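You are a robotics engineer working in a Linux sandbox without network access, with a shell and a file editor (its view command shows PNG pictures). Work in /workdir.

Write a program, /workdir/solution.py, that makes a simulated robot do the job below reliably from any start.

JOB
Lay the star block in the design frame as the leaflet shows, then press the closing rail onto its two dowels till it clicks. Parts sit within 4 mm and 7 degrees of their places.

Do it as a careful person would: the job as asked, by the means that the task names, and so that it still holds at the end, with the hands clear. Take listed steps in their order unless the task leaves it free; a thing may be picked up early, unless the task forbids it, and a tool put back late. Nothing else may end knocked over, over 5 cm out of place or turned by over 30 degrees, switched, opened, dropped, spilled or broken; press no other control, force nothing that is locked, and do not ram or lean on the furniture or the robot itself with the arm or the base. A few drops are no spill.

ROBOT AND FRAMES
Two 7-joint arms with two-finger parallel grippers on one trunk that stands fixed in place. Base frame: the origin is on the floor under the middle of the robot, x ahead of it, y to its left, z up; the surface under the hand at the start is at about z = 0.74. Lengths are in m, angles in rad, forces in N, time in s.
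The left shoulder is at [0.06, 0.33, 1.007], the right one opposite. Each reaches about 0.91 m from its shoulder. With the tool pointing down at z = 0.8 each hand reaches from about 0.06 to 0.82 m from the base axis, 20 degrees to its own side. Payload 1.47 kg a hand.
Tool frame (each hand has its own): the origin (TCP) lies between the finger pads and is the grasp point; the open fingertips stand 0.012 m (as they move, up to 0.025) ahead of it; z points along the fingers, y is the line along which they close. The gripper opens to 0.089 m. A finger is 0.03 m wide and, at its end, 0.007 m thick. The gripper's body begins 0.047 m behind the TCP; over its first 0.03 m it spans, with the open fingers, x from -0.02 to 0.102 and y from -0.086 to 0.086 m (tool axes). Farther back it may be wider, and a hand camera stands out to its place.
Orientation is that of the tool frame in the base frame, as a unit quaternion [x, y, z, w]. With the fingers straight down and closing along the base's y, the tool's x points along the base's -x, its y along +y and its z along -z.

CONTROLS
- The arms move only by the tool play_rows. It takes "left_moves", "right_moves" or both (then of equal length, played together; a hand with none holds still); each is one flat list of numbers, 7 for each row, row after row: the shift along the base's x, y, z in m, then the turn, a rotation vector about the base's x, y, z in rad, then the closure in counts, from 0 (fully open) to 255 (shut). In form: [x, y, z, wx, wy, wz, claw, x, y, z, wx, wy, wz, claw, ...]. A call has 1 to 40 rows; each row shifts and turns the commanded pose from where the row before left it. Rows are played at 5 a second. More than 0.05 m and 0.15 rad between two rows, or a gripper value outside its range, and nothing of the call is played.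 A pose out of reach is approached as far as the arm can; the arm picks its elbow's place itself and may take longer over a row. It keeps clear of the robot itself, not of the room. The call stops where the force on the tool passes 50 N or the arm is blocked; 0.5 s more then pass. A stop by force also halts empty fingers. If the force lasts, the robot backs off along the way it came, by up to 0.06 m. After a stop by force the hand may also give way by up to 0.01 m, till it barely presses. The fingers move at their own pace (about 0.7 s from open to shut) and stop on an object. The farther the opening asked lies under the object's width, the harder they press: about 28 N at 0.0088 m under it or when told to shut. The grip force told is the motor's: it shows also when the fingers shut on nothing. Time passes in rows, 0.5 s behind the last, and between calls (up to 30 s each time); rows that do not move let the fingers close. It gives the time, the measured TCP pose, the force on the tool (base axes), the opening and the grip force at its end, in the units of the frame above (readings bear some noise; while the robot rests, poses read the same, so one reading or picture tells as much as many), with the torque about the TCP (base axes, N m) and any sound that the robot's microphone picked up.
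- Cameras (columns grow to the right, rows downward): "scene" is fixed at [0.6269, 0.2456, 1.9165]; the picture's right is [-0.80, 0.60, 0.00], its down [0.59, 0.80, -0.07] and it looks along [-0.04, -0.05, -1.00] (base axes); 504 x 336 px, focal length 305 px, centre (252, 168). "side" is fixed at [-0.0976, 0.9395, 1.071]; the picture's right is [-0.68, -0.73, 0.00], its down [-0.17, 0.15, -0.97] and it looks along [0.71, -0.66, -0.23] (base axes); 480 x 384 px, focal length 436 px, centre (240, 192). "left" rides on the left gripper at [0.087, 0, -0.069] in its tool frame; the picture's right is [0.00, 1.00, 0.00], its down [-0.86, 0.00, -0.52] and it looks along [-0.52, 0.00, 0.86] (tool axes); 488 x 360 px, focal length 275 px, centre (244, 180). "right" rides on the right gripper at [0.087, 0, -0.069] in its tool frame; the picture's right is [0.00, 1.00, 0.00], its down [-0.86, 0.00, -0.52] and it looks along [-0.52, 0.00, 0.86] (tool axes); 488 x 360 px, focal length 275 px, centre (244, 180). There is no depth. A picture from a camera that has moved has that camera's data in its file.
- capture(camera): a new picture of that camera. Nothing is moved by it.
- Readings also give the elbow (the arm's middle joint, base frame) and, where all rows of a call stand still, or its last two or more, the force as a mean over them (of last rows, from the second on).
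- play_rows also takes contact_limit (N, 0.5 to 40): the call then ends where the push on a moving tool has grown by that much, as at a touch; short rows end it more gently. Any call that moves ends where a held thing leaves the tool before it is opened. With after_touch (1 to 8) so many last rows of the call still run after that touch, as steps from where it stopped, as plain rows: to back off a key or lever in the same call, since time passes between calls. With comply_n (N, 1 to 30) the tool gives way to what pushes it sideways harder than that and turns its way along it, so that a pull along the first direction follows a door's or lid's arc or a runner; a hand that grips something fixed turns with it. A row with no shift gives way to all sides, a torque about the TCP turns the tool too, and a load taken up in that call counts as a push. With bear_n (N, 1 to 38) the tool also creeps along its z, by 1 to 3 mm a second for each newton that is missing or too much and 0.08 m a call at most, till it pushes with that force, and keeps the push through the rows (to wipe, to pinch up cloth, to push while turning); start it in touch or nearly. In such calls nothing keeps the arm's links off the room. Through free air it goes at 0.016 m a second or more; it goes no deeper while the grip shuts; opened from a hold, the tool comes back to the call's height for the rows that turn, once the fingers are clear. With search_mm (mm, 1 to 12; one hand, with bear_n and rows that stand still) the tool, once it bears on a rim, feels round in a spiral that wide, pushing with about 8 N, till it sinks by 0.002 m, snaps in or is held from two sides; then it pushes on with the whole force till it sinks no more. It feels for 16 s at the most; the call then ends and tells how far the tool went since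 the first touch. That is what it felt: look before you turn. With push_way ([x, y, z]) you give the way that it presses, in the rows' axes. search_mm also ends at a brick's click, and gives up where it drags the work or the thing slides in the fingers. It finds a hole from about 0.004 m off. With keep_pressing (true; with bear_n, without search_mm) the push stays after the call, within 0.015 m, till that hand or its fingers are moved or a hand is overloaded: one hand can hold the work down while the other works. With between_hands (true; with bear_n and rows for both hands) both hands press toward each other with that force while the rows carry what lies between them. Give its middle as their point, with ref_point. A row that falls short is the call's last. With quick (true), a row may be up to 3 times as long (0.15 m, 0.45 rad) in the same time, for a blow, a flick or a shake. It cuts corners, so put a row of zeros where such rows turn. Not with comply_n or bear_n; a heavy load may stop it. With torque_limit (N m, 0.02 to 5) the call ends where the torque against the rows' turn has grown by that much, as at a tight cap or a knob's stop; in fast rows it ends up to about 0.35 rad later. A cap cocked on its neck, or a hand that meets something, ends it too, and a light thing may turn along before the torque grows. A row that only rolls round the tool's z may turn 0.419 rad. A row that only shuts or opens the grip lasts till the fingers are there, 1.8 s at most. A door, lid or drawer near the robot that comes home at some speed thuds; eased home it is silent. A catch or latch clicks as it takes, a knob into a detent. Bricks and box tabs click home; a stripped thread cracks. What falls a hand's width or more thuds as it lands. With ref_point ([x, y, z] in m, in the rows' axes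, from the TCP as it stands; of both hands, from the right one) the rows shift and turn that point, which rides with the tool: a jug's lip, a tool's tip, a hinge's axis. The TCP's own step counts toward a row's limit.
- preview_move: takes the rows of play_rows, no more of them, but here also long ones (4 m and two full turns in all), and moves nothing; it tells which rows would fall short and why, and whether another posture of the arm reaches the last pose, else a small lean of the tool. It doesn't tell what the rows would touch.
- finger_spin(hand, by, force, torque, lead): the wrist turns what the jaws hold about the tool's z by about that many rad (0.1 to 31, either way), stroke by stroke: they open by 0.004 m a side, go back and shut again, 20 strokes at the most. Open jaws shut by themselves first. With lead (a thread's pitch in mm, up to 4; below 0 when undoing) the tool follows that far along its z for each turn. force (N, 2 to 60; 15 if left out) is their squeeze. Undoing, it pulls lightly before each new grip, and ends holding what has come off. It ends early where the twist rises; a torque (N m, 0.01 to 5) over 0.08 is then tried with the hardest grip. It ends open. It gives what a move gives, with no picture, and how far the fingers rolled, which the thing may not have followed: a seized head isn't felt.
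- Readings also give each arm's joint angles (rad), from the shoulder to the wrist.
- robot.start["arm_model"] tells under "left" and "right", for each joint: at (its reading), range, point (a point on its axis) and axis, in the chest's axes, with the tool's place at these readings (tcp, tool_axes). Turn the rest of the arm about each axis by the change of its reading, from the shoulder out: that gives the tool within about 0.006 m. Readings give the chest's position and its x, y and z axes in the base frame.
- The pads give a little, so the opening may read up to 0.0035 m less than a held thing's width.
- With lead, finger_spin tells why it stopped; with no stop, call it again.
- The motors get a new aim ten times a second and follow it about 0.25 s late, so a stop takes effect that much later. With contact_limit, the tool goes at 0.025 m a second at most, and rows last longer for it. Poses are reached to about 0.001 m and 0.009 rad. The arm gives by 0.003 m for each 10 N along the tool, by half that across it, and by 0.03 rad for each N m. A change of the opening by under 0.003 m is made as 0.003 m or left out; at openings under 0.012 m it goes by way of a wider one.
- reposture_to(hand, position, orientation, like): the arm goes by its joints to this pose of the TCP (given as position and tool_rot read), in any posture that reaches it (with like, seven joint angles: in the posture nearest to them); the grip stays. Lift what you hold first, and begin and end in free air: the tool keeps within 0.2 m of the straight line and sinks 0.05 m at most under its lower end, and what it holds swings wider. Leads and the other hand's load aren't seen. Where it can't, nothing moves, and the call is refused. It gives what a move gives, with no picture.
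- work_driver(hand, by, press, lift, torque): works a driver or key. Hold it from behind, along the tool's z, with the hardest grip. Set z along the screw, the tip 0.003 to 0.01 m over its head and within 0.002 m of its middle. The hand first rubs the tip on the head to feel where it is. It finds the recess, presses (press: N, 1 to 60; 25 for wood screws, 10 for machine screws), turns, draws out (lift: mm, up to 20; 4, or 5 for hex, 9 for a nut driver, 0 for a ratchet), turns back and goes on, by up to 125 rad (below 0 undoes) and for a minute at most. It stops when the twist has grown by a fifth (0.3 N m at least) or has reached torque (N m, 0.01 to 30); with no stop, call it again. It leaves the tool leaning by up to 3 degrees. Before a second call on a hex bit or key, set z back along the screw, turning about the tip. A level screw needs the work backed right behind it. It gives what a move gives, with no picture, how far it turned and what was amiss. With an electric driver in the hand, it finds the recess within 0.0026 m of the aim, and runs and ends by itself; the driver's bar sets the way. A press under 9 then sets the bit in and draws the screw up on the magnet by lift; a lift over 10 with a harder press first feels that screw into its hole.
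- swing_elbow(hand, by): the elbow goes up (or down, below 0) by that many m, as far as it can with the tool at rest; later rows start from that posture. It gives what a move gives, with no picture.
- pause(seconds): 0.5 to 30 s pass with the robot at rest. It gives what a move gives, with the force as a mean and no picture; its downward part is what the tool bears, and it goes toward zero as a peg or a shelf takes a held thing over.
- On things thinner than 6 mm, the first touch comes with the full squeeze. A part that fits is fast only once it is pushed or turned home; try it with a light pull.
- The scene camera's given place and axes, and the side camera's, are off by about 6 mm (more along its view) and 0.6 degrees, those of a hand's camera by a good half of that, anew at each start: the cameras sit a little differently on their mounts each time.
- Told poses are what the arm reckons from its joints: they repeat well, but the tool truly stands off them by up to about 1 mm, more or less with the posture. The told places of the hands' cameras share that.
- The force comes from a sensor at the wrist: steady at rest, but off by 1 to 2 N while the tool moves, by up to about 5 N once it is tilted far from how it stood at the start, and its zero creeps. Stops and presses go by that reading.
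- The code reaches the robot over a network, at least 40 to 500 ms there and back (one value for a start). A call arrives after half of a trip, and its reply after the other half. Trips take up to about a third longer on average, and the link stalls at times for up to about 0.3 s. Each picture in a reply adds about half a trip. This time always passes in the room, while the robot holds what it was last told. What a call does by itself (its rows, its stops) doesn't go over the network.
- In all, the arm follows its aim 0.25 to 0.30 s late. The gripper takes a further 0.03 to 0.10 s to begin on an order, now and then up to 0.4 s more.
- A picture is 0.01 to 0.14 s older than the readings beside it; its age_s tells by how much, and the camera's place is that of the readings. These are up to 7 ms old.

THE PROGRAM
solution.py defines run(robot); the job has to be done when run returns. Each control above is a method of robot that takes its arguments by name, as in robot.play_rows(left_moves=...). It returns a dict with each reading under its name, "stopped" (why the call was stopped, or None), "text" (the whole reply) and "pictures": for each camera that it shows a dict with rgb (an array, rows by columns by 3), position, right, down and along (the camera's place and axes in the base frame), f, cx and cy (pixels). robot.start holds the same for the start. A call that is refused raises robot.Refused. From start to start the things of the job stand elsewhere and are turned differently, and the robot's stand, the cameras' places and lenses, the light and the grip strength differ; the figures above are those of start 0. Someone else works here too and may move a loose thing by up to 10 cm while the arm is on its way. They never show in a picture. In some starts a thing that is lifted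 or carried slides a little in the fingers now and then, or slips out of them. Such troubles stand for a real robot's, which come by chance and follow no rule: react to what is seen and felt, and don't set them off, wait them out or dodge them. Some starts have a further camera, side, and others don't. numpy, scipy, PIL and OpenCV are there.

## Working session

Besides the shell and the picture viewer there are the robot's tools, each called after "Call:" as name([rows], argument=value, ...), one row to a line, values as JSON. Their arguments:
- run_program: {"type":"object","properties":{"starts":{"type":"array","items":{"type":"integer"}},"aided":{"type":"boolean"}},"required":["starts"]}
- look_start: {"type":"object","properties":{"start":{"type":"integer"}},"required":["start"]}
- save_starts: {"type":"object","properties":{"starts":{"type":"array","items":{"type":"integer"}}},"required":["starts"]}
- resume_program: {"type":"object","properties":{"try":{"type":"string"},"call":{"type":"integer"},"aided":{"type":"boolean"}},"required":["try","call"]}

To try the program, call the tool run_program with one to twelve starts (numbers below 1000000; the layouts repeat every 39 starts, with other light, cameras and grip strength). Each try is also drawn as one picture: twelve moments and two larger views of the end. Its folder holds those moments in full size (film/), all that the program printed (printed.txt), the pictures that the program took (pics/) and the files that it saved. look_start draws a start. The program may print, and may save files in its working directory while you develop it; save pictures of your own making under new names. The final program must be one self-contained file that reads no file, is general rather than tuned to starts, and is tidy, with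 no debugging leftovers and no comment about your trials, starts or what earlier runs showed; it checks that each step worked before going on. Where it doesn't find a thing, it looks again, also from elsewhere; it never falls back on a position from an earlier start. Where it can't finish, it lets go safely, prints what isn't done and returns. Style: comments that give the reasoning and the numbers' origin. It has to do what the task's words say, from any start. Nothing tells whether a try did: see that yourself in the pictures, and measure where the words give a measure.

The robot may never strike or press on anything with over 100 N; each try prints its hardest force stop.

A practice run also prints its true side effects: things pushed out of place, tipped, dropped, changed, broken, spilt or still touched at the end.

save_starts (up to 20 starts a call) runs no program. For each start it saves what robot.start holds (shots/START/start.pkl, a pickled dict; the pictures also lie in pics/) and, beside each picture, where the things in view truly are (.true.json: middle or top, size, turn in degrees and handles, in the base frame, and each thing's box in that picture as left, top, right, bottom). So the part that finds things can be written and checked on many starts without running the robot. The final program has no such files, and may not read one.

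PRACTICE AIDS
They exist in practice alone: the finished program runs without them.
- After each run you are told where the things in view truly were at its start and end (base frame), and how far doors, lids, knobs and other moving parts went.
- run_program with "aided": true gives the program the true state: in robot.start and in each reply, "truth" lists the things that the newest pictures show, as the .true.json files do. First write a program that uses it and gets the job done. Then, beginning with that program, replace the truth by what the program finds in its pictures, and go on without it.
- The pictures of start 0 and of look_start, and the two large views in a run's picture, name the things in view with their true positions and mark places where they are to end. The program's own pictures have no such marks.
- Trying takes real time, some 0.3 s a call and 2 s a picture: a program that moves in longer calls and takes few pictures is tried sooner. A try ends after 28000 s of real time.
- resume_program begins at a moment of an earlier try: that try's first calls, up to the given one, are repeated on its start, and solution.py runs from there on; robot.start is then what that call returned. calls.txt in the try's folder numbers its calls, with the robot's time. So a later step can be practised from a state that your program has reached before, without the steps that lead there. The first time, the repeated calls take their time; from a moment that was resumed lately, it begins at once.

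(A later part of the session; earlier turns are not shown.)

```bash
cd /workdir && cat src/d_arm.py src/e_plan.py
```

```text
# ---------------------------------------------------------------- the arms

class Setback(Exception):
    """A step did not go as planned; the job has to look again."""


FULL_OPENING = 0.0888
STRETCH_LIMIT = 0.642     # of 0.649 m from shoulder to wrist with a straight elbow
TWIST_LIMIT = 155 * DEG   # the last joint ends at 175 degrees
HOVER, CLOSE = 0.09, 0.03   # the hand looks from this far behind a grasp
STILL = [np.zeros(6)] * 2   # rows that let the arm catch up with its aim
REST_JOINTS = [-0.7, -0.35, 0.0, 2.1, 0.0, 1.35, 0.0]   # elbow up, wrist bent down; the same for both arms
CARRY_Z = FLOOR_Z + KNOB_TOP + 0.012   # a load's underside clears the laid knobs at this height
PLAY_TO_PICK, PLAY_TO_LEAVE = 16 * MM, 7 * MM   # the opening, over the width of what is gripped


def grip_width(kind):
    return RAIL_WIDTH if kind == "rail" else 2 * KNOB_RADIUS


def tool_axes(heading, pitch=0.0):
    """Fingers down, with the camera toward heading; pitch leans the fingers that way."""
    return rot_z(heading) @ np.diag([1.0, -1.0, -1.0]) @ rot([0, pitch, 0])


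class Arm:
    def __init__(self, robot, side):
        self.robot, self.side = robot, side
        self.sign = 1 if side == "left" else -1
        self.shoulder = np.add(robot.start["chest position"], robot.start["arm_model"][side]["point"][0])
        rest = np.array([0.33, 0.56 * self.sign, 1.05])   # high up, out of the other arm's way
        self.rest = Pose(rest, tool_axes(self.bearing(rest)))
        self.mount, self.table_colour = Pose(), None
        self.bias = None   # once calibrated: how much this arm reckons the frame off its common place
        self.closure, self.sounds = 0, []
        self.load = self.held = None   # the kind of thing in the fingers, and its pose in the tool frame
        self.origin = None             # where that thing lay
        self.shortfalls = 0            # since the arm was last parked
        self.read(robot.start)

    def listen(self, reply):
        self.sounds += [line for line in reply["text"].splitlines() if line.startswith("heard")]
        return reply

    def read(self, reply):
        own = {key[len(self.side) + 1:]: value for key, value in reply.items() if key.startswith(self.side)}
        self.pose = Pose(own["position"], Rotation.from_quat(own["tool_rot"]).as_matrix())
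        self.opening, self.force, self.joints = own["width"], np.array(own["ft_force"]), own["joint angles"]
        return self.listen(reply)

    def look(self):
        picture = self.listen(self.robot.capture(camera=self.side))["pictures"][self.side]
        view = View(picture, self.pose, self.mount, self.opening, self.table_colour)
        if self.table_colour is None:
            self.table_colour = view.table_colour
        return view

    def bearing(self, point):
        return np.arctan2(point[1] - self.shoulder[1], point[0] - self.shoulder[0])

    def twist(self, pose):
        """About the last joint's angle: 0 with the camera on the side away from the shoulder."""
        return wrap(pose.yaw - self.bearing(pose.p))

    def stretch(self, pose):
        """From shoulder to wrist. By the arm model, the wrist is 0.247 m behind the TCP and 0.076 m aside."""
        to_hand = pose.backed(0.247).p - self.shoulder
        along = to_hand @ pose.R[:, 2]
        return np.hypot(along, np.sqrt(to_hand @ to_hand - along ** 2) - 0.076)

    def reaches(self, pose):
        return self.stretch(pose) < STRETCH_LIMIT and abs(self.twist(pose)) < TWIST_LIMIT

    def flipped(self):
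        """Fingers that lean far outward may take the wrist through straight, which turns the last joint by half."""
        return self.joints[5] < 0

    def awkward(self):
        """The arm picks its own posture, and may drift to within 0.6 rad of a joint's end."""
        return self.flipped() or (np.abs(self.joints)[[0, 1, 2, 4]] > [2.45, 1.42, 2.45, 2.45]).any()

    def is_low(self):
        return self.pose.p[2] < CARRY_Z + 0.04

    def hovers_over(self, grip):
        return self.pose.near(grip.backed(HOVER), 0.03, 12 * DEG)

    def viewpoint(self, point, distance, twist=0.0, pitch=CAMERA_PITCH):
        """A tool pose that shows a point just above the picture's middle, or the nearest in reach."""
        R = tool_axes(self.bearing(point) + twist, pitch)
        pose = Pose(point - R @ CAMERA(distance * unit([0, -0.1, 1])), R)
        while self.stretch(pose) > STRETCH_LIMIT - 0.015:
            pose = pose.shifted(0.01 * unit((self.shoulder - pose.p) * [1, 1, 0]))
        return pose

    def way(self, start, goal, step=0.045):
        """Poses a row apart (0.05 m and 0.15 rad at most), turning the way round that the last joint allows."""
        joint = 0 if self.flipped() else self.sign * self.joints[6]
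        twist = joint + wrap(self.twist(start) - joint)
        turn = self.twist(goal) - twist + wrap(self.bearing(goal.p) - self.bearing(start.p))
        lean = rotvec(rot_z(-turn) @ goal.R @ start.R.T)
        rows = int(max(np.linalg.norm(goal.p - start.p) / step, np.hypot(turn, np.linalg.norm(lean)) / 0.14)) + 1
        return [Pose(start.p + t * (goal.p - start.p), rot_z(t * turn) @ rot(t * lean) @ start.R)
                for t in np.arange(rows + 1) / rows]

    def send(self, rows, **options):
        """Plays rows of shift and turn, and gives the reason for a stop, if there was one."""
        moves = [float(number) for row in rows[:40] for number in (*row, self.closure)]
        return self.read(self.robot.play_rows(**{self.side + "_moves": moves}, **options))["stopped"]

    def play(self, rows, **options):
        """Tells whether the rows ran to their end. Any stop but a touch that was asked for is a setback."""
        stopped = self.send(rows, **options)
        if stopped and "as much as was asked" not in stopped:
            raise Setback(stopped)
        return not stopped

    def glide(self, goal, step=0.045, **options):
        way = self.way(self.pose, goal, step)
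        rows = [(*(b.p - a.p), *rotvec(b.R @ a.R.T)) for a, b in zip(way, way[1:])]
        return self.play(rows + STILL, **options)

    def move(self, goal):
        """Through free air. A long way takes more than one call."""
        for _ in range(3):
            self.glide(goal)
            if self.pose.near(goal, 3 * MM, 2 * DEG):
                return
        self.shortfalls += 1
        raise Setback(f"the {self.side} hand fell short of its aim")

    def feel(self, goal, force, step=2 * MM):
        """Toward goal until something pushes back with force. The stop comes 0.25 s late, hence short rows."""
        return self.glide(goal, step, contact_limit=force)

    def set_opening(self, opening, now=False):
        """Takes effect with the next move, or now, with the arm at rest."""
        self.closure = round(255 * (1 - opening / FULL_OPENING))
        if now:
            self.play(STILL)

    def holds(self):
        """The pads give a little, and a rail on its side is 4 mm narrower."""
        return self.load is not None and abs(self.opening - grip_width(self.load)) < 5 * MM

    def height_over(self, floor):
        """Of the load's underside."""
        return (floor.inv() * self.pose * self.held).p[2]

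    def release(self):
        """Opens just enough to stay clear of the neighbours, and draws the fingers out lengthwise."""
        self.load = None
        self.set_opening(min(self.opening + PLAY_TO_LEAVE, FULL_OPENING), now=True)
        self.move(self.pose.backed(HOVER))

    def park(self):
        """The posture wanders from move to move, which costs reach; at rest it is put right."""
        if self.is_low():
            self.glide(self.pose.raised(HOVER))
        if not self.pose.near(self.rest, 0.02, 0.2):
            with contextlib.suppress(Setback):   # then the way by the joints below gets it there
                self.move(self.rest)
        if np.abs(np.subtract(self.joints, REST_JOINTS)).max() > 0.7:
            with contextlib.suppress(self.robot.Refused):   # with a load there may be no such way
                self.read(self.robot.reposture_to(hand=self.side, position=self.rest.p.tolist(), like=REST_JOINTS,
                                                  orientation=Rotation.from_matrix(self.rest.R).as_quat().tolist()))
        self.shortfalls = 0


# ---------------------------------------------------------------- choosing a grasp

class Grasp:
    """Tool poses on a thing, with the fingertips' lowest edge at height over its underside.

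    The fingers lean by pitch toward heading; the more they lean, the nearer to their lower
    corner they take it. With roll they come down leaning sideways (pick), until the lower
    finger stands on the table 2.5 mm beside the rail, and then roll that into line (hold).
    """

    def __init__(self, kind, cost, height, heading, pitch, ahead=0.0, roll=0.0):
        R, tip, place = tool_axes(0, pitch), fingertip(0.018), flat(0, 0, 0, heading) * flat(ahead, 0, 0, 0)
        touch, lowest = R @ [-0.012 * min(1, pitch / (40 * DEG)), 0, tip], R @ [-0.015, 0, tip]
        self.pick = self.hold = place * Pose([-touch[0], 0, height - lowest[2]], R)
        self.cost, self.roll, self.opening = cost, roll, grip_width(kind) + PLAY_TO_PICK
        if roll:
            self.opening -= 4 * MM   # or the upper finger would stand too high
            half, R = self.opening / 2, rot([roll, 0, 0]) @ R
            tips = [0, np.sign(roll) * (half * np.cos(roll) - RAIL_WIDTH / 2 - 2.5 * MM), (half + 7 * MM) * abs(np.sin(roll))]
            self.pick = place * Pose(tips, R).backed(fingertip(self.opening))


def grasps(kind):
    """Upright fingers are best, but leaning them outward adds up to 0.18 m of reach."""
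    pitches = np.array([15, 25, 35, 45, 55, 62]) * DEG
    if kind != "rail":
        return [Grasp(kind, pitch ** 2 + 2 * ramp(pitch, 45 * DEG, 62 * DEG), PATCH_THICK + 3.5 * MM, heading, pitch)
                for heading in np.arange(0, 360, 15) * DEG for pitch in (5 * DEG, *pitches)]
    # So far off its middle that the camera sees one end, and best above the patches beside its place.
    places = [(20 * abs(ahead - 0.04), heading, ahead)
              for heading in (0, np.pi) for ahead in (0.04, 0.065, 0.09, -0.09)]
    straight = [Grasp(kind, cost + 4 * pitch ** 2 + 100 * (8 * MM - height), height, heading, pitch, ahead)
                for cost, heading, ahead in places for pitch in (0, *pitches) for height in (8 * MM, 4 * MM)]
    # A far rail that lies crosswise is only reached with the fingers leaning sideways.
    rolled = [Grasp(kind, cost + 1.5 + 15 * roll ** 2, 4 * MM, heading, 0, ahead, side * roll)
              for cost, heading, ahead in places for roll in np.arange(8, 31, 3) * DEG for side in (1, -1)]
    return straight + rolled


def box_points(xs, ys, zs):
    return np.array([[x, s * y, z] for x in xs for y in ys for z in zs for s in (1, -1)])


def hand_points(opening):
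    """Points on the fingers, close enough together to meet a knob, and on the palm and the camera."""
    tip, inner = fingertip(opening), opening / 2
    return np.r_[box_points(np.linspace(-0.015, 0.015, 5), (inner, inner + 7 * MM), tip - np.array([0, 0.009, 0.018])),
                 box_points((-0.016, 0, 0.016), (inner + 12 * MM,), tip - np.array([0.02, 0.035])),
                 box_points((-0.02, 0.02), (0, 0.035, 0.07), (-0.047, -0.077)),
                 box_points((-0.045, 0.045), (0, 0.045), (-0.09, -0.15, -0.22)),
                 box_points((0.06, 0.105), (0, 0.04), (-0.047, -0.11))]


def crowding(points, obstacles):
    """A cost for coming within 8 mm of the (shape, pose) obstacles, and within 30 mm of the leaflet."""
    cost = 0.0
    for shape, pose in obstacles:
        local = pose.inv()(points)
        if shape is LEAFLET:   # it is placed to about 15 mm
            cost += (max(0.03 - shape.distance(local).min(), 0) / 0.012) ** 2
        elif np.linalg.norm(local, axis=1).min() < shape.radius + 0.03:
            gap = shape.distance(local).min()
            cost += ramp(gap, 8 * MM, 0) ** 2 + 20 * ramp(gap, MM, -4 * MM)
    return cost


def strain(arm, grip, lift):
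    """A cost for nearing the arm's limits at a tool pose, behind it and over it; infinite beyond them.

    Under a stretch of 0.2 m the elbow is folded flat.
    """
    stretches = [arm.stretch(pose) for pose in (grip, grip.backed(HOVER), grip.raised(lift))]
    twist = abs(arm.twist(grip))
    if max(stretches) > STRETCH_LIMIT - 0.003 or twist > TWIST_LIMIT - 12 * DEG:
        return np.inf
    return (0.5 * ramp(max(stretches), 0.58, STRETCH_LIMIT) ** 2 + 3 * ramp(min(stretches), 0.29, 0.17) ** 2
            + 0.4 * (twist / (120 * DEG)) ** 4)


class Plan:
    """One hand takes a thing, at the tool pose grip, and leaves it at goal, at the tool pose drop."""

    def __init__(self, cost, arm, thing, grasp, goal):
        self.cost, self.arm, self.thing, self.grasp, self.goal = cost, arm, thing, grasp, goal
        self.grip, self.drop = thing.pose * grasp.pick, goal * grasp.hold
        # Turning fingers that lean by more than 25 degrees swings the wrist through straight.
        turn = abs(arm.twist(self.grip) - arm.twist(self.drop))
        self.cost += ramp(grasp.hold.tilt, 25 * DEG, 45 * DEG) * turn / (90 * DEG)


def choose_plan(arms, thing, goals, obstacles, failed):
    """The cheapest way for one hand to take a thing to one of the (cost, pose) goals, or None.

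    failed lists tool poses at which something went wrong; others are preferred.
    """
    plans = []
    for arm, grasp in itertools.product(arms, grasps(thing.kind)):
        grip = thing.pose * grasp.pick
        cost = grasp.cost + strain(arm, grip, CARRY_Z - thing.pose.p[2])
        if cost < np.inf:
            cost += 0.15 * (not arm.hovers_over(grip))   # staying saves a second look
            plans += [Plan(cost + more + strain(arm, goal * grasp.hold, CARRY_Z - goal.p[2]), arm, thing, grasp, goal)
                      for more, goal in goals]
    best, limit = None, 25   # beyond that the hand would run into something
    for plan in sorted(plans, key=lambda plan: plan.cost):
        if plan.cost >= limit:
            break
        for tool, opening in ((plan.grip, plan.grasp.opening), (plan.drop, grip_width(thing.kind) + PLAY_TO_LEAVE)):
            points = hand_points(opening)
            plan.cost += crowding(np.concatenate([tool.backed(back)(points) for back in (0, 0.012, CLOSE)]), obstacles)
            plan.cost += 0.7 * sum(tool.near(pose, 0.02, 35 * DEG) for pose in failed)
        if plan.cost < limit:
            best, limit = plan, plan.cost
    return best
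```

```bash
cd /workdir && cat src/f_job.py
```

```text
# ---------------------------------------------------------------- the job

STEPS = SLOTS + [("rail", RAIL_PLACE)]
RAIL_STEP = len(SLOTS)
KINDS = ("blue", "yellow", "red", "white", "rail")
# From 0.44 m up, views of these points cover what the left and the right hand can reach.
SURVEY = ([(0.42, 0.22), (0.50, 0.60), (0.72, 0.40)], [(0.42, -0.22), (0.75, -0.18)])


def apart(a, b):
    return np.linalg.norm(a.p[:2] - b.p[:2])


def cheapest(plans):
    return min(filter(None, plans), key=lambda plan: plan.cost, default=None)


def in_place(step, pose, closed):
    """The job allows 4 mm and 7 degrees. Until the rail has closed the frame,
    1 mm and 2 degrees of that are left for the camera's error, and its place must be free."""
    kind, slot = STEPS[step]
    shape = SHAPES[kind]
    pose = shape.turned_like(pose, slot)
    middle = np.r_[shape.outline.mean(0), 0]
    shift = np.linalg.norm((pose(middle) - slot(middle))[:2])
    turn = abs(wrap(pose.yaw - slot.yaw))
    if closed:
        return shift < 4 * MM and turn < 7 * DEG
    return shift < 3 * MM and turn < 5 * DEG and footprint(shape, pose)[:, 0].min() > DOWEL_X + RAIL_WIDTH / 2


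def aim_for(step):
    """Patches go about 1 mm toward the walls, which leaves room for the later ones and the rail.
    The rail goes to the outside of its play on the dowels, to clear the ends of the side walls."""
    kind, slot = STEPS[step]
    row, column = np.round(slot.p[:2] / CELL)
    return slot.shifted(np.array([-0.5, 0, 0] if kind == "rail" else [0.85 - 0.25 * row, 0.6 * column, 0]) * MM)


class Job:
    def __init__(self, robot):
        self.arms = [Arm(robot, side) for side in ("left", "right")]
        self.troubles = (Setback, robot.Refused)
        self.frame = self.leaflet = None
        self.views, self.surveys = [], 0   # the last survey's pictures
        self.loose = []    # fits of the things that still lie about
        self.laid = {}     # for each step that is done, the thing's pose in the frame
        self.failed = []   # tool poses tried in vain for the present step
        self.lost = True   # something is not where it was thought to be, which calls for a survey

    # ------------------------------------------------------------ what is where

    def laid_things(self, frame, but=None):
        """(shape, pose) pairs; like the frame below, 1 mm low so as not to hide a neighbour's edge."""
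        return [(SHAPES[STEPS[step][0]], frame * pose.raised(-MM)) for step, pose in self.laid.items() if step != but]

    def fixtures(self):
        return [(FRAME, self.frame.raised(-MM)), (LEAFLET, self.leaflet * LEAFLET_AXES), *self.laid_things(self.frame)]

    def obstacles(self, but):
        return self.fixtures() + [(SHAPES[thing.kind], thing.pose) for thing in self.loose if thing is not but]

    def on_frame(self, thing):
        return np.abs(self.frame.inv()(thing.pose.p)[:2]).max() < OUTER + 0.01

    def is_laid(self, thing):
        """Compared in the picture, where an error of depth doesn't count."""
        pivot, view = SHAPES[thing.kind].pivot, thing.view
        return any(np.linalg.norm(view.project((self.frame * pose)(pivot)) - view.project(thing.pose(pivot)))
                   < 0.014 * view.pixels_per_metre(thing.pose.p)
                   for step, pose in self.laid.items() if STEPS[step][0] == thing.kind)

    def grounded(self, found):
        """Depth is the least sure part of a fit, most of all on the narrow rail. But nothing
        lies under the table top, and away from the frame the rail lies on a board at the highest."""
        z, sight = found.pose.p[2], found.pose.p - found.view.camera.p
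        highest = TABLE_Z + BOARD_THICK if found.kind == "rail" and not self.on_frame(found) else np.inf
        found.pose = found.pose.shifted(sight / sight[2] * (np.clip(z, TABLE_Z, highest) - z))
        return found

    def note(self, found):
        """A new sighting replaces older ones of the same thing."""
        self.loose = [old for old in self.loose
                      if old.kind != found.kind or apart(old.pose, found.pose) > 0.6 * SHAPES[old.kind].radius]
        if not self.is_laid(found):
            self.loose.append(found)

    def notice(self, view, middle, half):
        """Forgets loose things that this view shows to be gone, and notes those around middle."""
        fixtures = self.fixtures()

        def gone(thing):
            face = thing.pose(SHAPES[thing.kind].face)
            return view.sees(face, fixtures).mean() > 0.7 and view.likeness(thing.kind, face, fixtures) < 0.3

        self.loose = [thing for thing in self.loose if not gone(thing)]
        for kind in KINDS:
            for found in find_things(view, kind, middle, half, self.frame, fixtures):
                self.note(self.grounded(found))

    def free_spots(self, kind, yaw, count):
        """(cost, pose) on the best places of bare table where a thing can wait; best turned to yaw."""
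        shape, obstacles, spots = SHAPES[kind], self.obstacles(None), []
        for x, y in np.mgrid[0.31:0.47:0.05, -0.2:0.41:0.05].reshape(2, -1).T:   # near the robot, so in easy reach
            spot = flat(x, y, TABLE_Z, yaw)
            area = spot(shape.face * [1.3, 1.3, 0])
            bare = max(view.likeness("table", area) for view in self.views)
            crowd = sum(crowding(area + offset, obstacles) for offset in ring(0.02))
            spots.append((10 * (1 - bare) + crowd + 2 * np.hypot(x - 0.39, y - 0.05), spot))
        turns = (0,) if shape is RAIL else (0, 45 * DEG, -45 * DEG, 90 * DEG, -90 * DEG, np.pi)
        return [(cost + 0.4 * abs(turn), pose) for cost, spot in sorted(spots, key=lambda pair: pair[0])[:count]
                for turn in turns for pose in shape.turns(spot * flat(0, 0, 0, turn))]

    # ------------------------------------------------------------ getting about

    def travel(self, arm, goal):
        """With the other arm parked. Where the straight way brushes the leaflet
        or leaves the arm's reach, it is bent back toward the robot."""
        self.other(arm).park()
        if arm.shortfalls > 1 or arm.awkward() and not arm.load:   # a load goes along only as a last resort
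            arm.park()
        stops = [goal]
        if self.leaflet is not None:
            points = hand_points(arm.opening)
            if arm.load:
                points = np.r_[points, arm.held(SHAPES[arm.load].prisms[0].corners)]
            to_leaflet, inward = (self.leaflet * LEAFLET_AXES).inv(), self.leaflet.R[:, 0]

            def room(pose):
                clearance = LEAFLET.distance((to_leaflet * pose)(points)).min()
                return min(clearance - 0.03, STRETCH_LIMIT - arm.stretch(pose), 0)

            ends = (arm.pose, goal)
            for line in np.arange(max(end.p @ inward for end in ends), 0.25, -0.03):
                corners = [end.shifted(min(line - end.p @ inward, 0) * inward) for end in ends]
                if min(map(room, arm.way(*corners))) > min(map(room, ends)) - MM:
                    stops = [corner for corner, end in zip(corners, ends) if apart(corner, end) > MM] + [goal]
                    break
        for stop in stops:
            arm.move(stop)

    def look_at(self, arm, point, distance, *attitude):
        self.travel(arm, arm.viewpoint(point, distance, *attitude))
        return arm.look()

    def other(self, arm):
        return self.arms[arm is self.arms[0]]

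    def nearest_arm(self, point):
        return min(self.arms, key=lambda arm: np.linalg.norm(point - arm.shoulder))

    # ------------------------------------------------------------ looking about

    def survey(self):
        """Looks over the whole table with shut fingers, from other places each time."""
        shift = ring(0.07)[self.surveys * 3 % 7]
        self.surveys += 1
        views = []
        for arm, points in zip(self.arms, SURVEY):
            arm.set_opening(0)
            views += [self.look_at(arm, np.r_[xy, TABLE_Z] + shift, 0.44) for xy in points]
        known = self.frame if self.laid else None
        fits = filter(None, (find_frame(view, view.camera.p, 0.4, known, self.laid_things) for view in views))
        found = max(fits, key=lambda f: f.support * min(len(f.points), 200), default=None)
        if found is None or found.support < 0.4:
            raise Setback("the design frame is not to be seen")
        if self.frame is None or not found.pose.near(self.frame, 0.015, 4 * DEG):
            self.frame = flat(*found.pose.p[:2], FLOOR_Z, found.pose.yaw)
        self.leaflet = find_leaflet(views, self.frame)
        self.views, self.loose, self.lost = views, [], False
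        for view in views:
            self.notice(view, view.camera.p, 0.4)

    def calibrate(self, arm):
        """A camera sits about 4 mm off its told place. Seen from several sides, the frame shows which way."""
        arm.set_opening(FULL_OPENING)
        attitudes = np.array([(-110, 0), (-30, 30), (20, 0), (110, 0)]) * DEG
        views = [self.look_at(arm, self.frame.p, 0.26, *attitude) for attitude in attitudes]
        frame = self.frame
        for depths in ((0, 7, -7, 14, -14), (0,)):   # the second round starts from the first one's mount
            fits = [fit_frame(view, frame, depths=depths) for view in views]
            fits = [found for found in fits if found.support > 0.5 and len(found.points) > 50]
            if len(fits) < 3:
                self.lost = True
                raise Setback("the design frame is not where it was")
            mount, frame, worst = camera_mount(fits)
            for view in views:
                view.camera = view.told * mount
        if worst > 3 * MM:
            raise Setback("the views of the design frame disagree")
        # Each arm errs by about 1 mm in its own way; much more than that, and the frame has been moved.
        if all(other.bias is None for other in self.arms) or not frame.near(self.frame, 6 * MM, 1.5 * DEG):
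            self.frame = frame
        arm.mount, arm.bias = mount, frame.p - self.frame.p

    def refit_frame(self, view, guess, load=()):
        """A narrow search, which can't jump to a neighbouring edge."""
        return fit(view, "frame", guess, (1.5, 1.5, 1, 0.2, 0.2, 0.4), [*load, *self.laid_things(guess)], 1.2 * MM)

    def trusted(self, found):
        if found.support < 0.4:
            self.lost = True
            raise Setback("the design frame is not where it was")
        return found.pose

    def track_frame(self, arm, view):
        """The frame's pose in a close view, which shows too little of it to follow more than 2 mm."""
        load = [(SHAPES[arm.load], view.tool * arm.held)] if arm.load else []
        return self.trusted(self.refit_frame(view, self.frame.shifted(arm.bias), load))

    def locate_frame(self, arm, view):
        """The frame's pose in a view of all of it; it is light, and may have been shoved.
        Once it is filled, its own edges are easily mistaken for each other, but the patches' are not."""
        laid = [(STEPS[step][0], pose) for step, pose in self.laid.items()]
        fits = [self.refit_frame(view, self.frame.shifted(arm.bias))]
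        fits += filter(None, [find_frame(view, self.frame.p, 0.2, self.frame, self.laid_things)])
        fits += [self.refit_frame(view, match_laid(view, laid, found.pose, 0.03)[0]) for found in fits]
        frame = self.trusted(max(fits, key=lambda f: f.support + 0.1 * match_laid(view, laid, f.pose)[1]))
        self.frame = flat(*(frame.p - arm.bias)[:2], self.frame.p[2], frame.yaw)
        return frame

    def fit_laid(self, view, frame, step, spread):
        others = [(FRAME, frame.raised(-MM)), *self.laid_things(frame, step)]
        return fit(view, STEPS[step][0], frame * self.laid[step], spread, others, 4 * MM)

    def check_laid(self, view, frame, step):
        """Whether the view shows this step's thing in its place; its pose is kept if so."""
        found = self.fit_laid(view, frame, step, (5, 5, 0.7, 1, 1, 8))
        pose = frame.inv() * found.pose
        seen = found.support > 0.55 and found.colour > 0.7 and found.share > 0.3
        good = seen and in_place(step, pose, RAIL_STEP in self.laid)
        if good:
            self.laid[step] = flat(*pose.p[:2], 0, pose.yaw)
        return good

    def inspect(self):
        """Looks the frame over from above. What three views fail to show in its place counts as not laid."""
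        arm, doubted = self.nearest_arm(self.frame.p), set(self.laid)
        arm.set_opening(FULL_OPENING)
        for twist in (0, 70 * DEG, -70 * DEG):
            view = self.look_at(arm, self.frame.p, 0.26, twist, 20 * DEG)
            frame = self.locate_frame(arm, view)
            doubted = {step for step in doubted if not self.check_laid(view, frame, step)}
            if not doubted:
                break
        for step in doubted:
            del self.laid[step]
        self.notice(view, self.frame.p, 0.2)

    # ------------------------------------------------------------ taking

    def plan(self, step, things):
        """The best way to bring one of the things to its place, or first to where it is easier to take."""
        kind, slot = STEPS[step]
        place = self.frame * slot

        def best(things, goals):
            return cheapest(choose_plan(self.arms, t, goals(t.kind), self.obstacles(t), self.failed) for t in things)

        direct = best([t for t in things if t.kind == kind], lambda kind: [(0, p) for p in SHAPES[kind].turns(place)])
        if direct and direct.cost < 3.5:
            return direct
        # A way round by the table takes a second pick, and has to be clearly better.
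        return cheapest([direct, best(things, lambda kind: [
            (cost + 2 + 0.5 * len(self.failed), spot) for cost, spot in self.free_spots(kind, place.yaw, 3)])])

    def approach(self, step):
        """Brings a hand over a thing for this step, and gives the plan once it has seen it from there."""
        kind, view = STEPS[step][0], None
        for _ in range(6):
            # Whatever lies astray in the frame has to go first.
            things = [t for t in self.loose if self.on_frame(t)] or [t for t in self.loose if t.kind == kind]
            plan = (self.plan(step, [t for t in things if t.view is view]) if view else None) or self.plan(step, things)
            if plan is None:
                self.lost = True
                raise Setback(f"no {kind} part is to be seen within reach")
            arm = plan.arm
            if plan.thing.view is view and arm.hovers_over(plan.grip):
                return plan
            arm.set_opening(plan.grasp.opening)
            self.failed.append(plan.grip)   # unless the hand gets there
            self.travel(arm, plan.grip.backed(HOVER))
            self.failed.pop()
            view = arm.look()
            self.loose.remove(plan.thing)
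            self.notice(view, plan.thing.pose.p, 0.14)
        raise Setback(f"the {kind} part is not where it was")

    def close_in(self, plan):
        """Takes a last look from just behind the grasp, and gives the thing's pose."""
        arm, thing, grasp = plan.arm, plan.thing, plan.grasp
        arm.set_opening(grasp.opening)
        for _ in range(3):
            aim = thing.pose * grasp.pick
            arm.move(aim.backed(CLOSE))
            thing = self.grounded(fit_loose(arm.look(), thing.kind, thing.pose, self.fixtures()))
            if thing.score < 1.2 or thing.colour < 0.6 or not thing.pose.near(plan.thing.pose, 0.012, 20 * DEG):
                break
            if (thing.pose * grasp.pick).near(aim, 5 * MM, 10 * DEG):
                return thing.pose
        raise Setback(f"the {thing.kind} part has moved")

    def pick(self, plan):
        arm, kind, grasp = plan.arm, plan.thing.kind, plan.grasp
        lying = self.close_in(plan)
        grip = lying * grasp.pick
        if grasp.roll:
            # The lower finger rises by 2 mm as it closes; the arm, sprung by that much, makes up for it.
            arm.feel(grip.raised(-4 * MM), 3)
            arm.glide(arm.pose.raised(-2 * MM))
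        elif not arm.feel(grip, 5, 3 * MM) and not arm.pose.near(grip, 3 * MM, 3 * DEG):
            raise Setback(f"the fingers met something on their way to the {kind} part")
        self.loose.remove(plan.thing)
        arm.load, arm.origin = kind, lying
        arm.held = grasp.hold.inv() if grasp.roll else arm.pose.inv() * lying
        arm.set_opening(0, now=True)
        if not arm.holds():
            raise Setback(f"the fingers missed the {kind} part")
        level = flat(*lying.p[:2], CARRY_Z, lying.yaw) * arm.held.inv()
        arm.move(level if arm.reaches(level) and not grasp.roll else arm.pose.raised(CARRY_Z - lying.p[2]))
        self.check_load(arm)

    def check_load(self, arm):
        """A load may slide between the fingers, so its pose there is measured before each use."""
        if not arm.holds():
            raise Setback("the part slipped out of the fingers")
        view = arm.look()
        found = fit_held(view, arm.load, view.tool * arm.held)
        # The hand's shadow dulls the colour. Only its end tells how far the rail has slid.
        if found.score < 1.0 or found.colour < 0.35 or arm.load == "rail" and found.mark < 0.35:
            raise Setback("the part is not where it should be in the fingers")
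        arm.held = view.tool.inv() * found.pose
        return view

    # ------------------------------------------------------------ putting

    def carry(self, arm, goal):
        self.travel(arm, goal.raised(CARRY_Z - goal.p[2]) * arm.held.inv())

    def set_down(self, arm, spot):
        kind = arm.load
        self.carry(arm, spot)
        if arm.feel(spot.raised(0.015) * arm.held.inv(), 3, 3 * MM):
            arm.feel(spot.raised(-6 * MM) * arm.held.inv(), 3, 1.5 * MM)
        arm.release()
        self.notice(arm.look(), spot.p, SHAPES[kind].radius + 0.06)

    def sight(self, arm):
        """Measures load and frame in one picture, which cancels most of the arm's own error."""
        return self.track_frame(arm, self.check_load(arm))

    def way_in(self, step):
        """Where to lower a patch: shifted toward free floor, if possible 3.5 mm from walls and neighbours."""
        kind, aim = STEPS[step][0], aim_for(step)
        if kind == "rail":
            return aim
        shifts = np.mgrid[-12:12.1:0.25, -12:12.1:0.25].reshape(2, -1).T * MM
        others = WALLS + [disc(DOWEL_RADIUS, *top[:2]) for top in DOWEL_TOPS]
        others += [footprint(shape, pose) for shape, pose in self.laid_things(Pose())]
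        lack = [np.maximum(3.5 * MM - gaps(footprint(SHAPES[kind], aim), other, shifts), 0) for other in others]
        return aim.shifted(np.r_[shifts[(np.square(lack).sum(0) + 0.002 * (shifts ** 2).sum(1)).argmin()], 0])

    def hover(self, arm, frame, target):
        """Brings the load to a pose in the frame, measuring and correcting. Gives the frame as last seen."""
        for _ in range(3):
            arm.move(frame * target * arm.held.inv())
            frame = self.sight(arm)
            load, goal = arm.pose * arm.held, frame * target
            if apart(load, goal) < 0.9 * MM and load.near(goal, 2.5 * MM, 1.5 * DEG):
                break
        return frame

    def lower(self, arm, frame, entry, above, force):
        """Lowers the load from a height until it touches. Gives the frame as last seen."""
        frame = self.hover(arm, frame, entry.raised(above))
        arm.feel(frame * entry.raised(-3 * MM) * arm.held.inv(), force, 1.5 * MM)
        return frame

    def lower_patch(self, arm, entry, goal):
        """If the patch meets an edge above the floor, it is lifted and aimed anew."""
        frame = self.sight(arm)
        for nudge in ring(1.2 * MM)[[0, 0, 1, 3, 5]]:
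            frame = self.lower(arm, frame, entry.shifted(nudge), WALL_HEIGHT + 5 * MM, 3)
            # On a neighbour it stands 6 mm high, and its height in the fingers may read 3 mm too high.
            if arm.height_over(frame) < 4.2 * MM:
                return self.slide(arm, frame * goal)
        raise Setback(f"the {arm.load} part does not go into its place")

    def lower_rail(self, arm, entry):
        """The dowels rub in the rail's holes with about 4 N; over 1 mm off them, it stands 8 to 12 mm high.
        There is one search only, since that may drag the frame or push the rail up between the fingers."""
        frame, down = self.lower(arm, self.sight(arm), entry, DOWEL_HEIGHT + 4 * MM, 7), 6.5 * MM
        if arm.height_over(frame) > down:
            arm.send(STILL, bear_n=12, search_mm=4, push_way=[0, 0, -1])
        if arm.height_over(frame) > down:
            raise Setback("the rail does not go onto its dowels")
        # Drawn outward against the dowels, it clears the side walls' ends, and its far end comes down too.
        arm.feel(arm.pose.shifted(-5 * MM * frame.R[:, 0]), 3, MM)
        arm.feel(arm.pose.raised(-5 * MM), 7, MM)

    def slide(self, arm, goal):
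        """Moves a patch that has touched the floor level to its goal; neighbours that are in the way yield."""
        for lift in (0.5 * MM, 0, 0):
            load = arm.pose * arm.held
            if not lift and apart(load, goal) < 0.6 * MM:
                break
            level = flat(*goal.p[:2], lift, goal.yaw) * flat(*load.p[:2], 0, load.yaw).inv()
            if not arm.feel(level * arm.pose, 3, MM):
                break

    def set_in(self, arm, step, goal):
        kind, slot = STEPS[step]
        turn = flat(0, 0, 0, SHAPES[kind].turned_like(slot, self.frame.inv() * goal).yaw - slot.yaw)
        entry = self.way_in(step) * turn
        self.carry(arm, self.frame * entry)
        if kind == "rail":
            self.lower_rail(arm, entry)
        else:
            self.lower_patch(arm, entry, aim_for(step) * turn)
        arm.release()
        self.laid[step] = aim_for(step)
        view = arm.look()
        frame = self.track_frame(arm, view)
        # From this close a tilt shows to 1 degree; with an edge on its neighbour, a patch leans by 6 or more.
        if kind != "rail" and self.fit_laid(view, frame, step, (5, 5, 1.5, 4, 4, 8)).pose.tilt > 3.5 * DEG:
            del self.laid[step]
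        elif not self.check_laid(view, frame, step):
            self.inspect()
        if step not in self.laid:
            raise Setback(f"the {kind} part does not lie in its place")

    def turn_over(self, giver, roll):
        """Rolls the rail about its length by passing it to the other hand; each leans half of that to its own side."""
        taker, middle = self.other(giver), Pose([0.47, 0, 0.89])   # a level hand clears the knobs at this height
        giver.held = giver.pose.inv() * RAIL.turned_like(giver.pose * giver.held, giver.pose)
        height = RAIL_WIDTH if is_tipped(giver.opening) else RAIL_HEIGHT
        before = middle * Pose(R=rot([-giver.sign * roll / 2, 0, 0])) * Pose(-height / 2 * UP)
        after = middle * Pose(R=rot([-taker.sign * roll / 2, 0, 0])) * Pose(-RAIL_HEIGHT / 2 * UP)
        grasp = Grasp("rail", 0, 4 * MM, 0, 0, -0.09 * np.sign(giver.held.inv().p[0]))   # by the free end
        self.travel(giver, middle * giver.held.inv())
        self.check_load(giver)
        giver.move(before * giver.held.inv())
        taker.set_opening(grasp.opening)
        taker.move((after * grasp.pick).backed(HOVER))
        taker.load, taker.held, taker.origin = "rail", grasp.hold.inv(), giver.origin
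        if taker.feel(after * grasp.pick, 5, 3 * MM):
            taker.set_opening(0, now=True)
        if not taker.holds():
            taker.release()
            raise Setback("the other hand missed the rail")
        giver.release()
        giver.park()
        taker.move(middle * taker.held.inv())
        self.put_away(taker)

    def lay(self, step):
        plan = self.approach(step)
        arm, thing = plan.arm, plan.thing
        self.failed += [plan.grip, plan.drop]
        self.pick(plan)
        # A fall may have rolled the rail. From its side, a quarter turn leaves it upright or upside down.
        roll = thing.kind == "rail" and (np.pi / 2 if is_tipped(arm.opening) else np.pi * shows_holes(thing))
        if roll and arm.held.tilt < 20 * DEG:
            self.turn_over(arm, roll)
        elif roll:   # leaning fingers would be in the other hand's way
            self.put_away(arm)
        elif plan.goal.p[2] < TABLE_Z + FLOOR_HEIGHT / 2:
            self.set_down(arm, plan.goal)
        else:
            self.set_in(arm, step, plan.goal)
            self.failed = []

    # ------------------------------------------------------------ closing

    def clicked(self):
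        return any(word in sound for arm in self.arms for sound in arm.sounds for word in ("snap", "click"))

    def press(self, along):
        """Presses the rail with shut fingertips, as it would slide in the pads. Gives how high it stays there."""
        top = self.frame * RAIL_PLACE * flat(along, 0, RAIL_HEIGHT + fingertip(0), 0)
        arm, outward = self.nearest_arm(top.p), -self.frame.R[:, 0]
        tool = min((Pose(top.p - 2 * MM * outward, tool_axes(turn.yaw)) for turn in RAIL.turns(top)),
                   key=lambda pose: abs(arm.twist(pose)))
        arm.set_opening(0)
        self.travel(arm, tool.raised(0.04))
        arm.move(tool.raised(0.016))
        unloaded = arm.force
        arm.feel(tool.raised(-4 * MM), 4)
        # Its play on the dowels lets it hang on a side wall's end; a light stroke outward draws it off.
        # The arm's give takes up about half of the stroke's 7 mm.
        arm.send(STILL + [(*MM * outward, 0, 0, 0)] * 7 + STILL, bear_n=6)
        for _ in range(25):
            push = arm.force - unloaded
            if self.clicked() or push[2] > 44:   # the robot stops by itself at 50 N
                break
            # 2 mm add about 4 N. The arm bows sideways under that, so it yields to the side force.
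            arm.play([(*push[:2] / 6 * MM, -2 * MM, 0, 0, 0), *STILL])
        height = arm.pose.p[2] - top.p[2]
        arm.move(tool.raised(HOVER))
        return height

    def close_rail(self):
        """Presses in the middle, then over each dowel, until the click is heard."""
        heights = [self.press(along) for along in (0, DOWEL_Y, -DOWEL_Y) if not self.clicked()]
        if not self.clicked():
            if max(heights) > 3 * MM:   # it stands on something, and has to be laid anew
                del self.laid[RAIL_STEP]
            raise Setback("the rail has not clicked")

    # ------------------------------------------------------------ the whole

    def missing(self):
        return [step for step in range(len(STEPS)) if step not in self.laid]

    def put_away(self, arm):
        """Sets a load down on bare table, or else where it came from."""
        lying = arm.pose * arm.held
        arm.move(arm.pose.raised(max(CARRY_Z - lying.p[2], 0)))
        yaw = self.frame.yaw + np.pi / 2 if arm.load == "rail" else lying.yaw
        spots = self.free_spots(arm.load, yaw, 25) + [(4, arm.origin)]
        points, obstacles = hand_points(arm.opening + PLAY_TO_LEAVE), self.obstacles(None)

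        def cost(option):
            tool = option[1] * arm.held.inv()
            return option[0] + strain(arm, tool, 0.05) + crowding(tool(points), obstacles)

        self.set_down(arm, arm.origin if arm.shortfalls else min(spots, key=cost)[1])

    def free_hands(self):
        """Afterwards no hand holds or touches anything."""
        for arm in self.arms:
            if arm.holds():
                self.put_away(arm)
            elif arm.load or arm.is_low() and not arm.shortfalls:
                arm.release()
                self.notice(arm.look(), arm.pose.p, 0.2)
            if arm.shortfalls:
                arm.park()

    def work(self):
        """Goes on from whatever is known to be done."""
        self.free_hands()
        if self.lost:
            self.survey()
        for arm in reversed(self.arms):
            if arm.bias is None:
                self.calibrate(arm)
        if self.laid or self.failed:
            self.inspect()
        for _ in range(2 * len(STEPS)):   # a part may have to be set down once for a better grasp
            if not self.missing():
                break
            self.lay(self.missing()[0])
            if self.missing() == [RAIL_STEP] and not self.failed:
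                self.inspect()
        else:
            raise Setback("no grasp serves for the next part")
        self.close_rail()
        self.inspect()
        if self.missing():
            raise Setback("a part has left its place")

    def let_go(self):
        """Leaves both hands empty and at rest, whatever else fails."""
        with contextlib.suppress(*self.troubles):
            self.free_hands()
        for arm in self.arms:
            with contextlib.suppress(*self.troubles):
                if arm.holds():   # nowhere to take it: straight down onto whatever is there
                    arm.feel(arm.pose.raised(TABLE_Z - (arm.pose * arm.held).p[2]), 3, 0.01)
                    arm.release()
                arm.park()

    def undone(self):
        parts = [f"{STEPS[step][0]} part (step {step + 1} of {len(STEPS)}) not laid" for step in self.missing()]
        return parts + ([] if self.clicked() else ["rail not clicked home"])


def run(robot):
    job = Job(robot)
    for _ in range(30):
        try:
            job.work()
            outcome = "Done: the star block is laid and the rail has clicked home."
            break
        except job.troubles as why:
            print(f"Looking again: {why}.")
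    else:
        outcome = f"Not done: {'; '.join(job.undone()) or 'the finished block could not be checked'}."
    job.let_go()
    print(outcome)
```

```bash
cd /workdir && cat src/z_debug.py && cat dv.py && cat y2.py && cat lg.sh && cat sb.sh && ls runs | tail -30
```

```text
# ---------------------------------------------------------------- development only
import pickle, time, traceback
np.set_printoptions(suppress=True, precision=1, linewidth=200)
_log = open("log.txt", "w"); _views = []; _T = {"t": 0, "truth": []}
def L(*a): print("%6.1f" % _T["t"], *a, file=_log, flush=True)
def PS(P): return "%s y%.1f t%.1f" % (P.p * 1e3, P.yaw / DEG, P.tilt / DEG)
Fit.__repr__ = lambda s: "%s %s sup %.2f out %.2f col %.2f mark %.2f share %.2f n %d" % (s.kind, PS(s.pose), s.support, s.outline, s.colour, s.mark, s.share, len(s.points))
_listen = Arm.listen
def listen(self, r):
    _T["t"] = r.get("t", _T["t"])
    for l in r["text"].splitlines():
        if l.startswith("heard"): L("SOUND", l)
    if "truth" in r and r.get("pictures"): _T["truth"] = r["truth"]
    if r.get("pictures") and self.side in r["pictures"] and r is not self.robot.start:
        c = dict(r["pictures"][self.side]); c.update(side=self.side, tool=(self.pose.p, self.pose.R), opening=self.opening, mount=(self.mount.p, self.mount.R), table=self.table_colour, truth=r.get("truth"), t=_T["t"], load=self.load, held=(self.held.p, self.held.R) if self.load else None)
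        _views.append(c); L("  look", len(_views) - 1, self.side)
    return _listen(self, r)
Arm.listen = listen
def _wrap(owner, name, after=None, before=None):
    f = getattr(owner, name) if owner else globals()[name]
    def g(*a, **k):
        if before: before(*a, **k)
        r = f(*a, **k)
        if after: after(r, *a, **k)
        return r
    setattr(owner, name, g) if owner else globals().__setitem__(name, g)
_depth = [0]
def _quiet(name):
    f = globals()[name]
    def g(*a, **k):
        _depth[0] += 1
        try: r = f(*a, **k)
        finally: _depth[0] -= 1
        if not _depth[0] and r is not None and r != []: L("    ", name, r)
        return r
    globals()[name] = g
for n in ("fit", "fit_held", "fit_loose", "fit_frame", "find_things", "find_frame"): _quiet(n)
_wrap(Arm, "feel", lambda r, a, goal, *x: L("  feel", "free" if r else "TOUCH", (a.pose.p - goal.p) * 1e3, "F", a.force, "w %.1f" % (a.opening * 1e3)))
_wrap(Arm, "move", lambda r, a, goal: L("  move", a.side, PS(goal), "err", (a.pose.p - goal.p) * 1e3, "%.1f" % (np.linalg.norm(rotvec(a.pose.R @ goal.R.T)) / DEG), "w %.1f" % (a.opening * 1e3)))
_wrap(Job, "pick", before=lambda j, p: L("PICK", p.thing.kind, p.arm.side, "cost %.1f pitch %.0f twist %.0f>%.0f roll %.0f" % (p.cost, p.grasp.pick.tilt / DEG, p.arm.twist(p.grip) / DEG, p.arm.twist(p.drop) / DEG, p.grasp.roll / DEG), PS(p.thing.pose), "to", PS(p.goal)))
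_wrap(Job, "lay", before=lambda j, s: L("LAY", s, STEPS[s][0], "loose", "".join(t.kind[0] for t in j.loose)))
_wrap(Job, "check_laid", lambda r, j, v, fr, s: L("  CHECK", s, r, PS(STEPS[s][1].inv() * j.laid[s]) if r else ""))
_wrap(Job, "survey", lambda r, j: L("SURVEY frame", PS(j.frame), "leaflet", PS(j.leaflet), "".join(t.kind[0] for t in j.loose)))
_wrap(Job, "inspect", before=lambda j: L("INSPECT"))
_wrap(Job, "free_hands", before=lambda j: L("FREE"))
_wrap(Job, "press", lambda r, j, a: L("  height %.1f" % (r * 1e3)), lambda j, a: L("PRESS", a))
_wrap(Job, "turn_over", before=lambda j, a, r: L("TURNOVER", a.side, r))
_wrap(None, "camera_mount", lambda r, fits: L("MOUNT", r[0].p * 1e3, rotvec(r[0].R) / DEG, PS(r[1]), "worst %.1f" % (r[2] * 1e3), len(fits)))
_wrap(Arm, "park", before=lambda a: a.pose.near(a.rest, 0.02, 0.2) or L("  park", a.side, "FLIPPED" if a.flipped() else "", np.array(a.joints)))
_wrap(Arm, "send", lambda r, a, rows, **k: "bear_n" in k and L("  bear", a.force, a.pose.p * 1e3, r))
_wrap(Arm, "send", lambda r, a, rows, **k: r and "as much as" not in r and L("  STOP", r[:110], a.pose.p * 1e3))
_wrap(Arm, "set_opening", lambda r, a, o, now=False: now and o == 0 and L("  grip w %.1f" % (a.opening * 1e3), a.force))
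_wrap(Job, "slide", lambda r, j, a, g: L("  slid", (g.inv() * a.pose * a.held).p * 1e3))
_wrap(Arm, "play", lambda r, a, rows, **k: L("  press F", a.force, a.pose.p * 1e3) if a.force[2] > 7 else None)
_init = Setback.__init__
def _si(self, *a): _init(self, *a); L("SETBACK", *a)
Setback.__init__ = _si
_run = run
def run(robot):
    try: _run(robot)
    except Exception: traceback.print_exc(); traceback.print_exc(file=_log)
    finally:
        for c in _views: c["rgb"] = cv2.imencode(".png", c["rgb"])[1]
        pickle.dump(_views, open("views.pkl", "wb")); _log.flush(); print("t", _T["t"], "views", len(_views))
import pickle,glob,time,sys
exec(''.join(open(f).read() for f in ['src/a_head.py','src/b_shapes.py','src/c_vision.py','src/d_arm.py','src/e_plan.py','src/f_job.py']))
from mont import mont
np.set_printoptions(suppress=True,linewidth=200,precision=3)
def draw(v,fits,scale=2,others=[]):
    im=cv2.resize(v.rgb[...,::-1].astype(np.uint8),None,fx=scale,fy=scale,interpolation=cv2.INTER_CUBIC)
    for f in fits:
        pass
        for p in (v.project(f.pose(f.points))+.5)*scale-.5: cv2.circle(im,tuple((p*16).astype(int)),14,(0,255,0),-1,cv2.LINE_AA,4)
    return im
def tpose(t):
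    k=t['name'].split()[0];k={'closing':'rail','design':'frame'}.get(k,k)
    if k not in SHAPES: return None,None
    P=flat(*t['centre'],t['yaw']*DEG)
    if SHAPES[k] is TRIANGLE: P=P.shifted(P.R@[-.0122,-.0122,0])
    return k,P
def PS(P): return "%s y%.1f t%.1f" % ((P.p * 1e3).round(1), P.yaw / DEG, P.tilt / DEG)
Fit.__repr__ = lambda s: "%s %s sup %.2f out %.2f col %.2f mark %.2f share %.2f n %d" % (s.kind, PS(s.pose), s.support, s.outline, s.colour, s.mark, s.share, len(s.points))
def load(run):
    V=pickle.load(open(glob.glob(f'runs/{run}/views.pkl')[0],'rb'))
    for c in V: c['rgb']=cv2.imdecode(c['rgb'],1)
    return V
def mk(c):
    v=type('x',(),{'told':Pose(c['position'],np.array([c[k] for k in('right','down','along')]).T)})
    return View(c,Pose(*c['tool']) if 'tool' in c else v.told*CAMERA.inv(),Pose(*c['mount']),c['opening'],c['table'])
def zoom(v,f,half=70,scale=3,gain=1):
    im=cv2.resize((v.rgb[...,::-1]*gain).clip(0,255).astype(np.uint8),None,fx=scale,fy=scale,interpolation=cv2.INTER_CUBIC)
    for p in (v.project(f.pose(f.points))+.5)*scale-.5: cv2.circle(im,tuple((p*16).astype(int)),14,(0,255,0),-1,cv2.LINE_AA,4)
    u=(v.project(f.pose(SHAPES[f.kind].face.mean(0)))*scale).astype(int);h=half*scale
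    return np.pad(im,((h,h),(h,h),(0,0)))[max(u[1],0):u[1]+2*h,max(u[0],0):u[0]+2*h].copy()
def near_truth(c,v,kind=None):
    T=[(tpose(t),t) for t in c['truth']];T=[(k,P,t) for (k,P),t in T if k and k!='frame' and (kind is None or k==kind)];T.sort(key=lambda x:np.linalg.norm(x[1].p[:2]-v.tool([0,0,.04])[:2]));return T[0]
exec(open('dv.py').read())
ims=[];names=[]
for a in sys.argv[1:]:
    run,idx=a.split(':');V=load(run)
    for i in map(int,idx.split(',')):
        ims.append(draw(mk(V[i]),[],1));names.append(run[9:]+':%d'%i)
mont(ims,3,'v/a.png',1,names)
#!/bin/bash
# lg.sh run from to : compact log
awk -v a=$2 -v b=$3 '$1>=a && $1<=b' runs/$1/log.txt | grep -v "CHECK\|fit blue\|fit red\|fit white\|fit yel\|fit frame\|find_things \[[bwy]\|find_things \[red\|park" | sed 's/ out 0.00 col 0.00 mark 0.00//; s/  */ /g; s/ err \[[^]]*\] [0-9.]*//; s/ share [0-9.]* n [0-9]*//g' | cut -c1-${4:-130} | awk '/ look /{printf "[%s]",$3;next}{print}'
#!/bin/bash
# sb.sh run [before] : context of setbacks
grep -B${2:-5} SETBACK runs/$1/log.txt | grep -v find_things | cut -c1-${3:-135} | sed 's/ out 0.00 col 0.00 mark 0.00//; s/  */ /g'
021_start65
022_start63
023_start65
024_start1
024_start2
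024_start21
024_start3
024_start7
024_start9
025_start73
025_start74
025_start75
025_start76
025_start77
025_start78
025_start79
025_start83
025_start86
025_start90
025_start92
025_start94
026_start1
026_start12
026_start2
026_start3
026_start7
026_start9
027_start77
028_start90
029_start83
```

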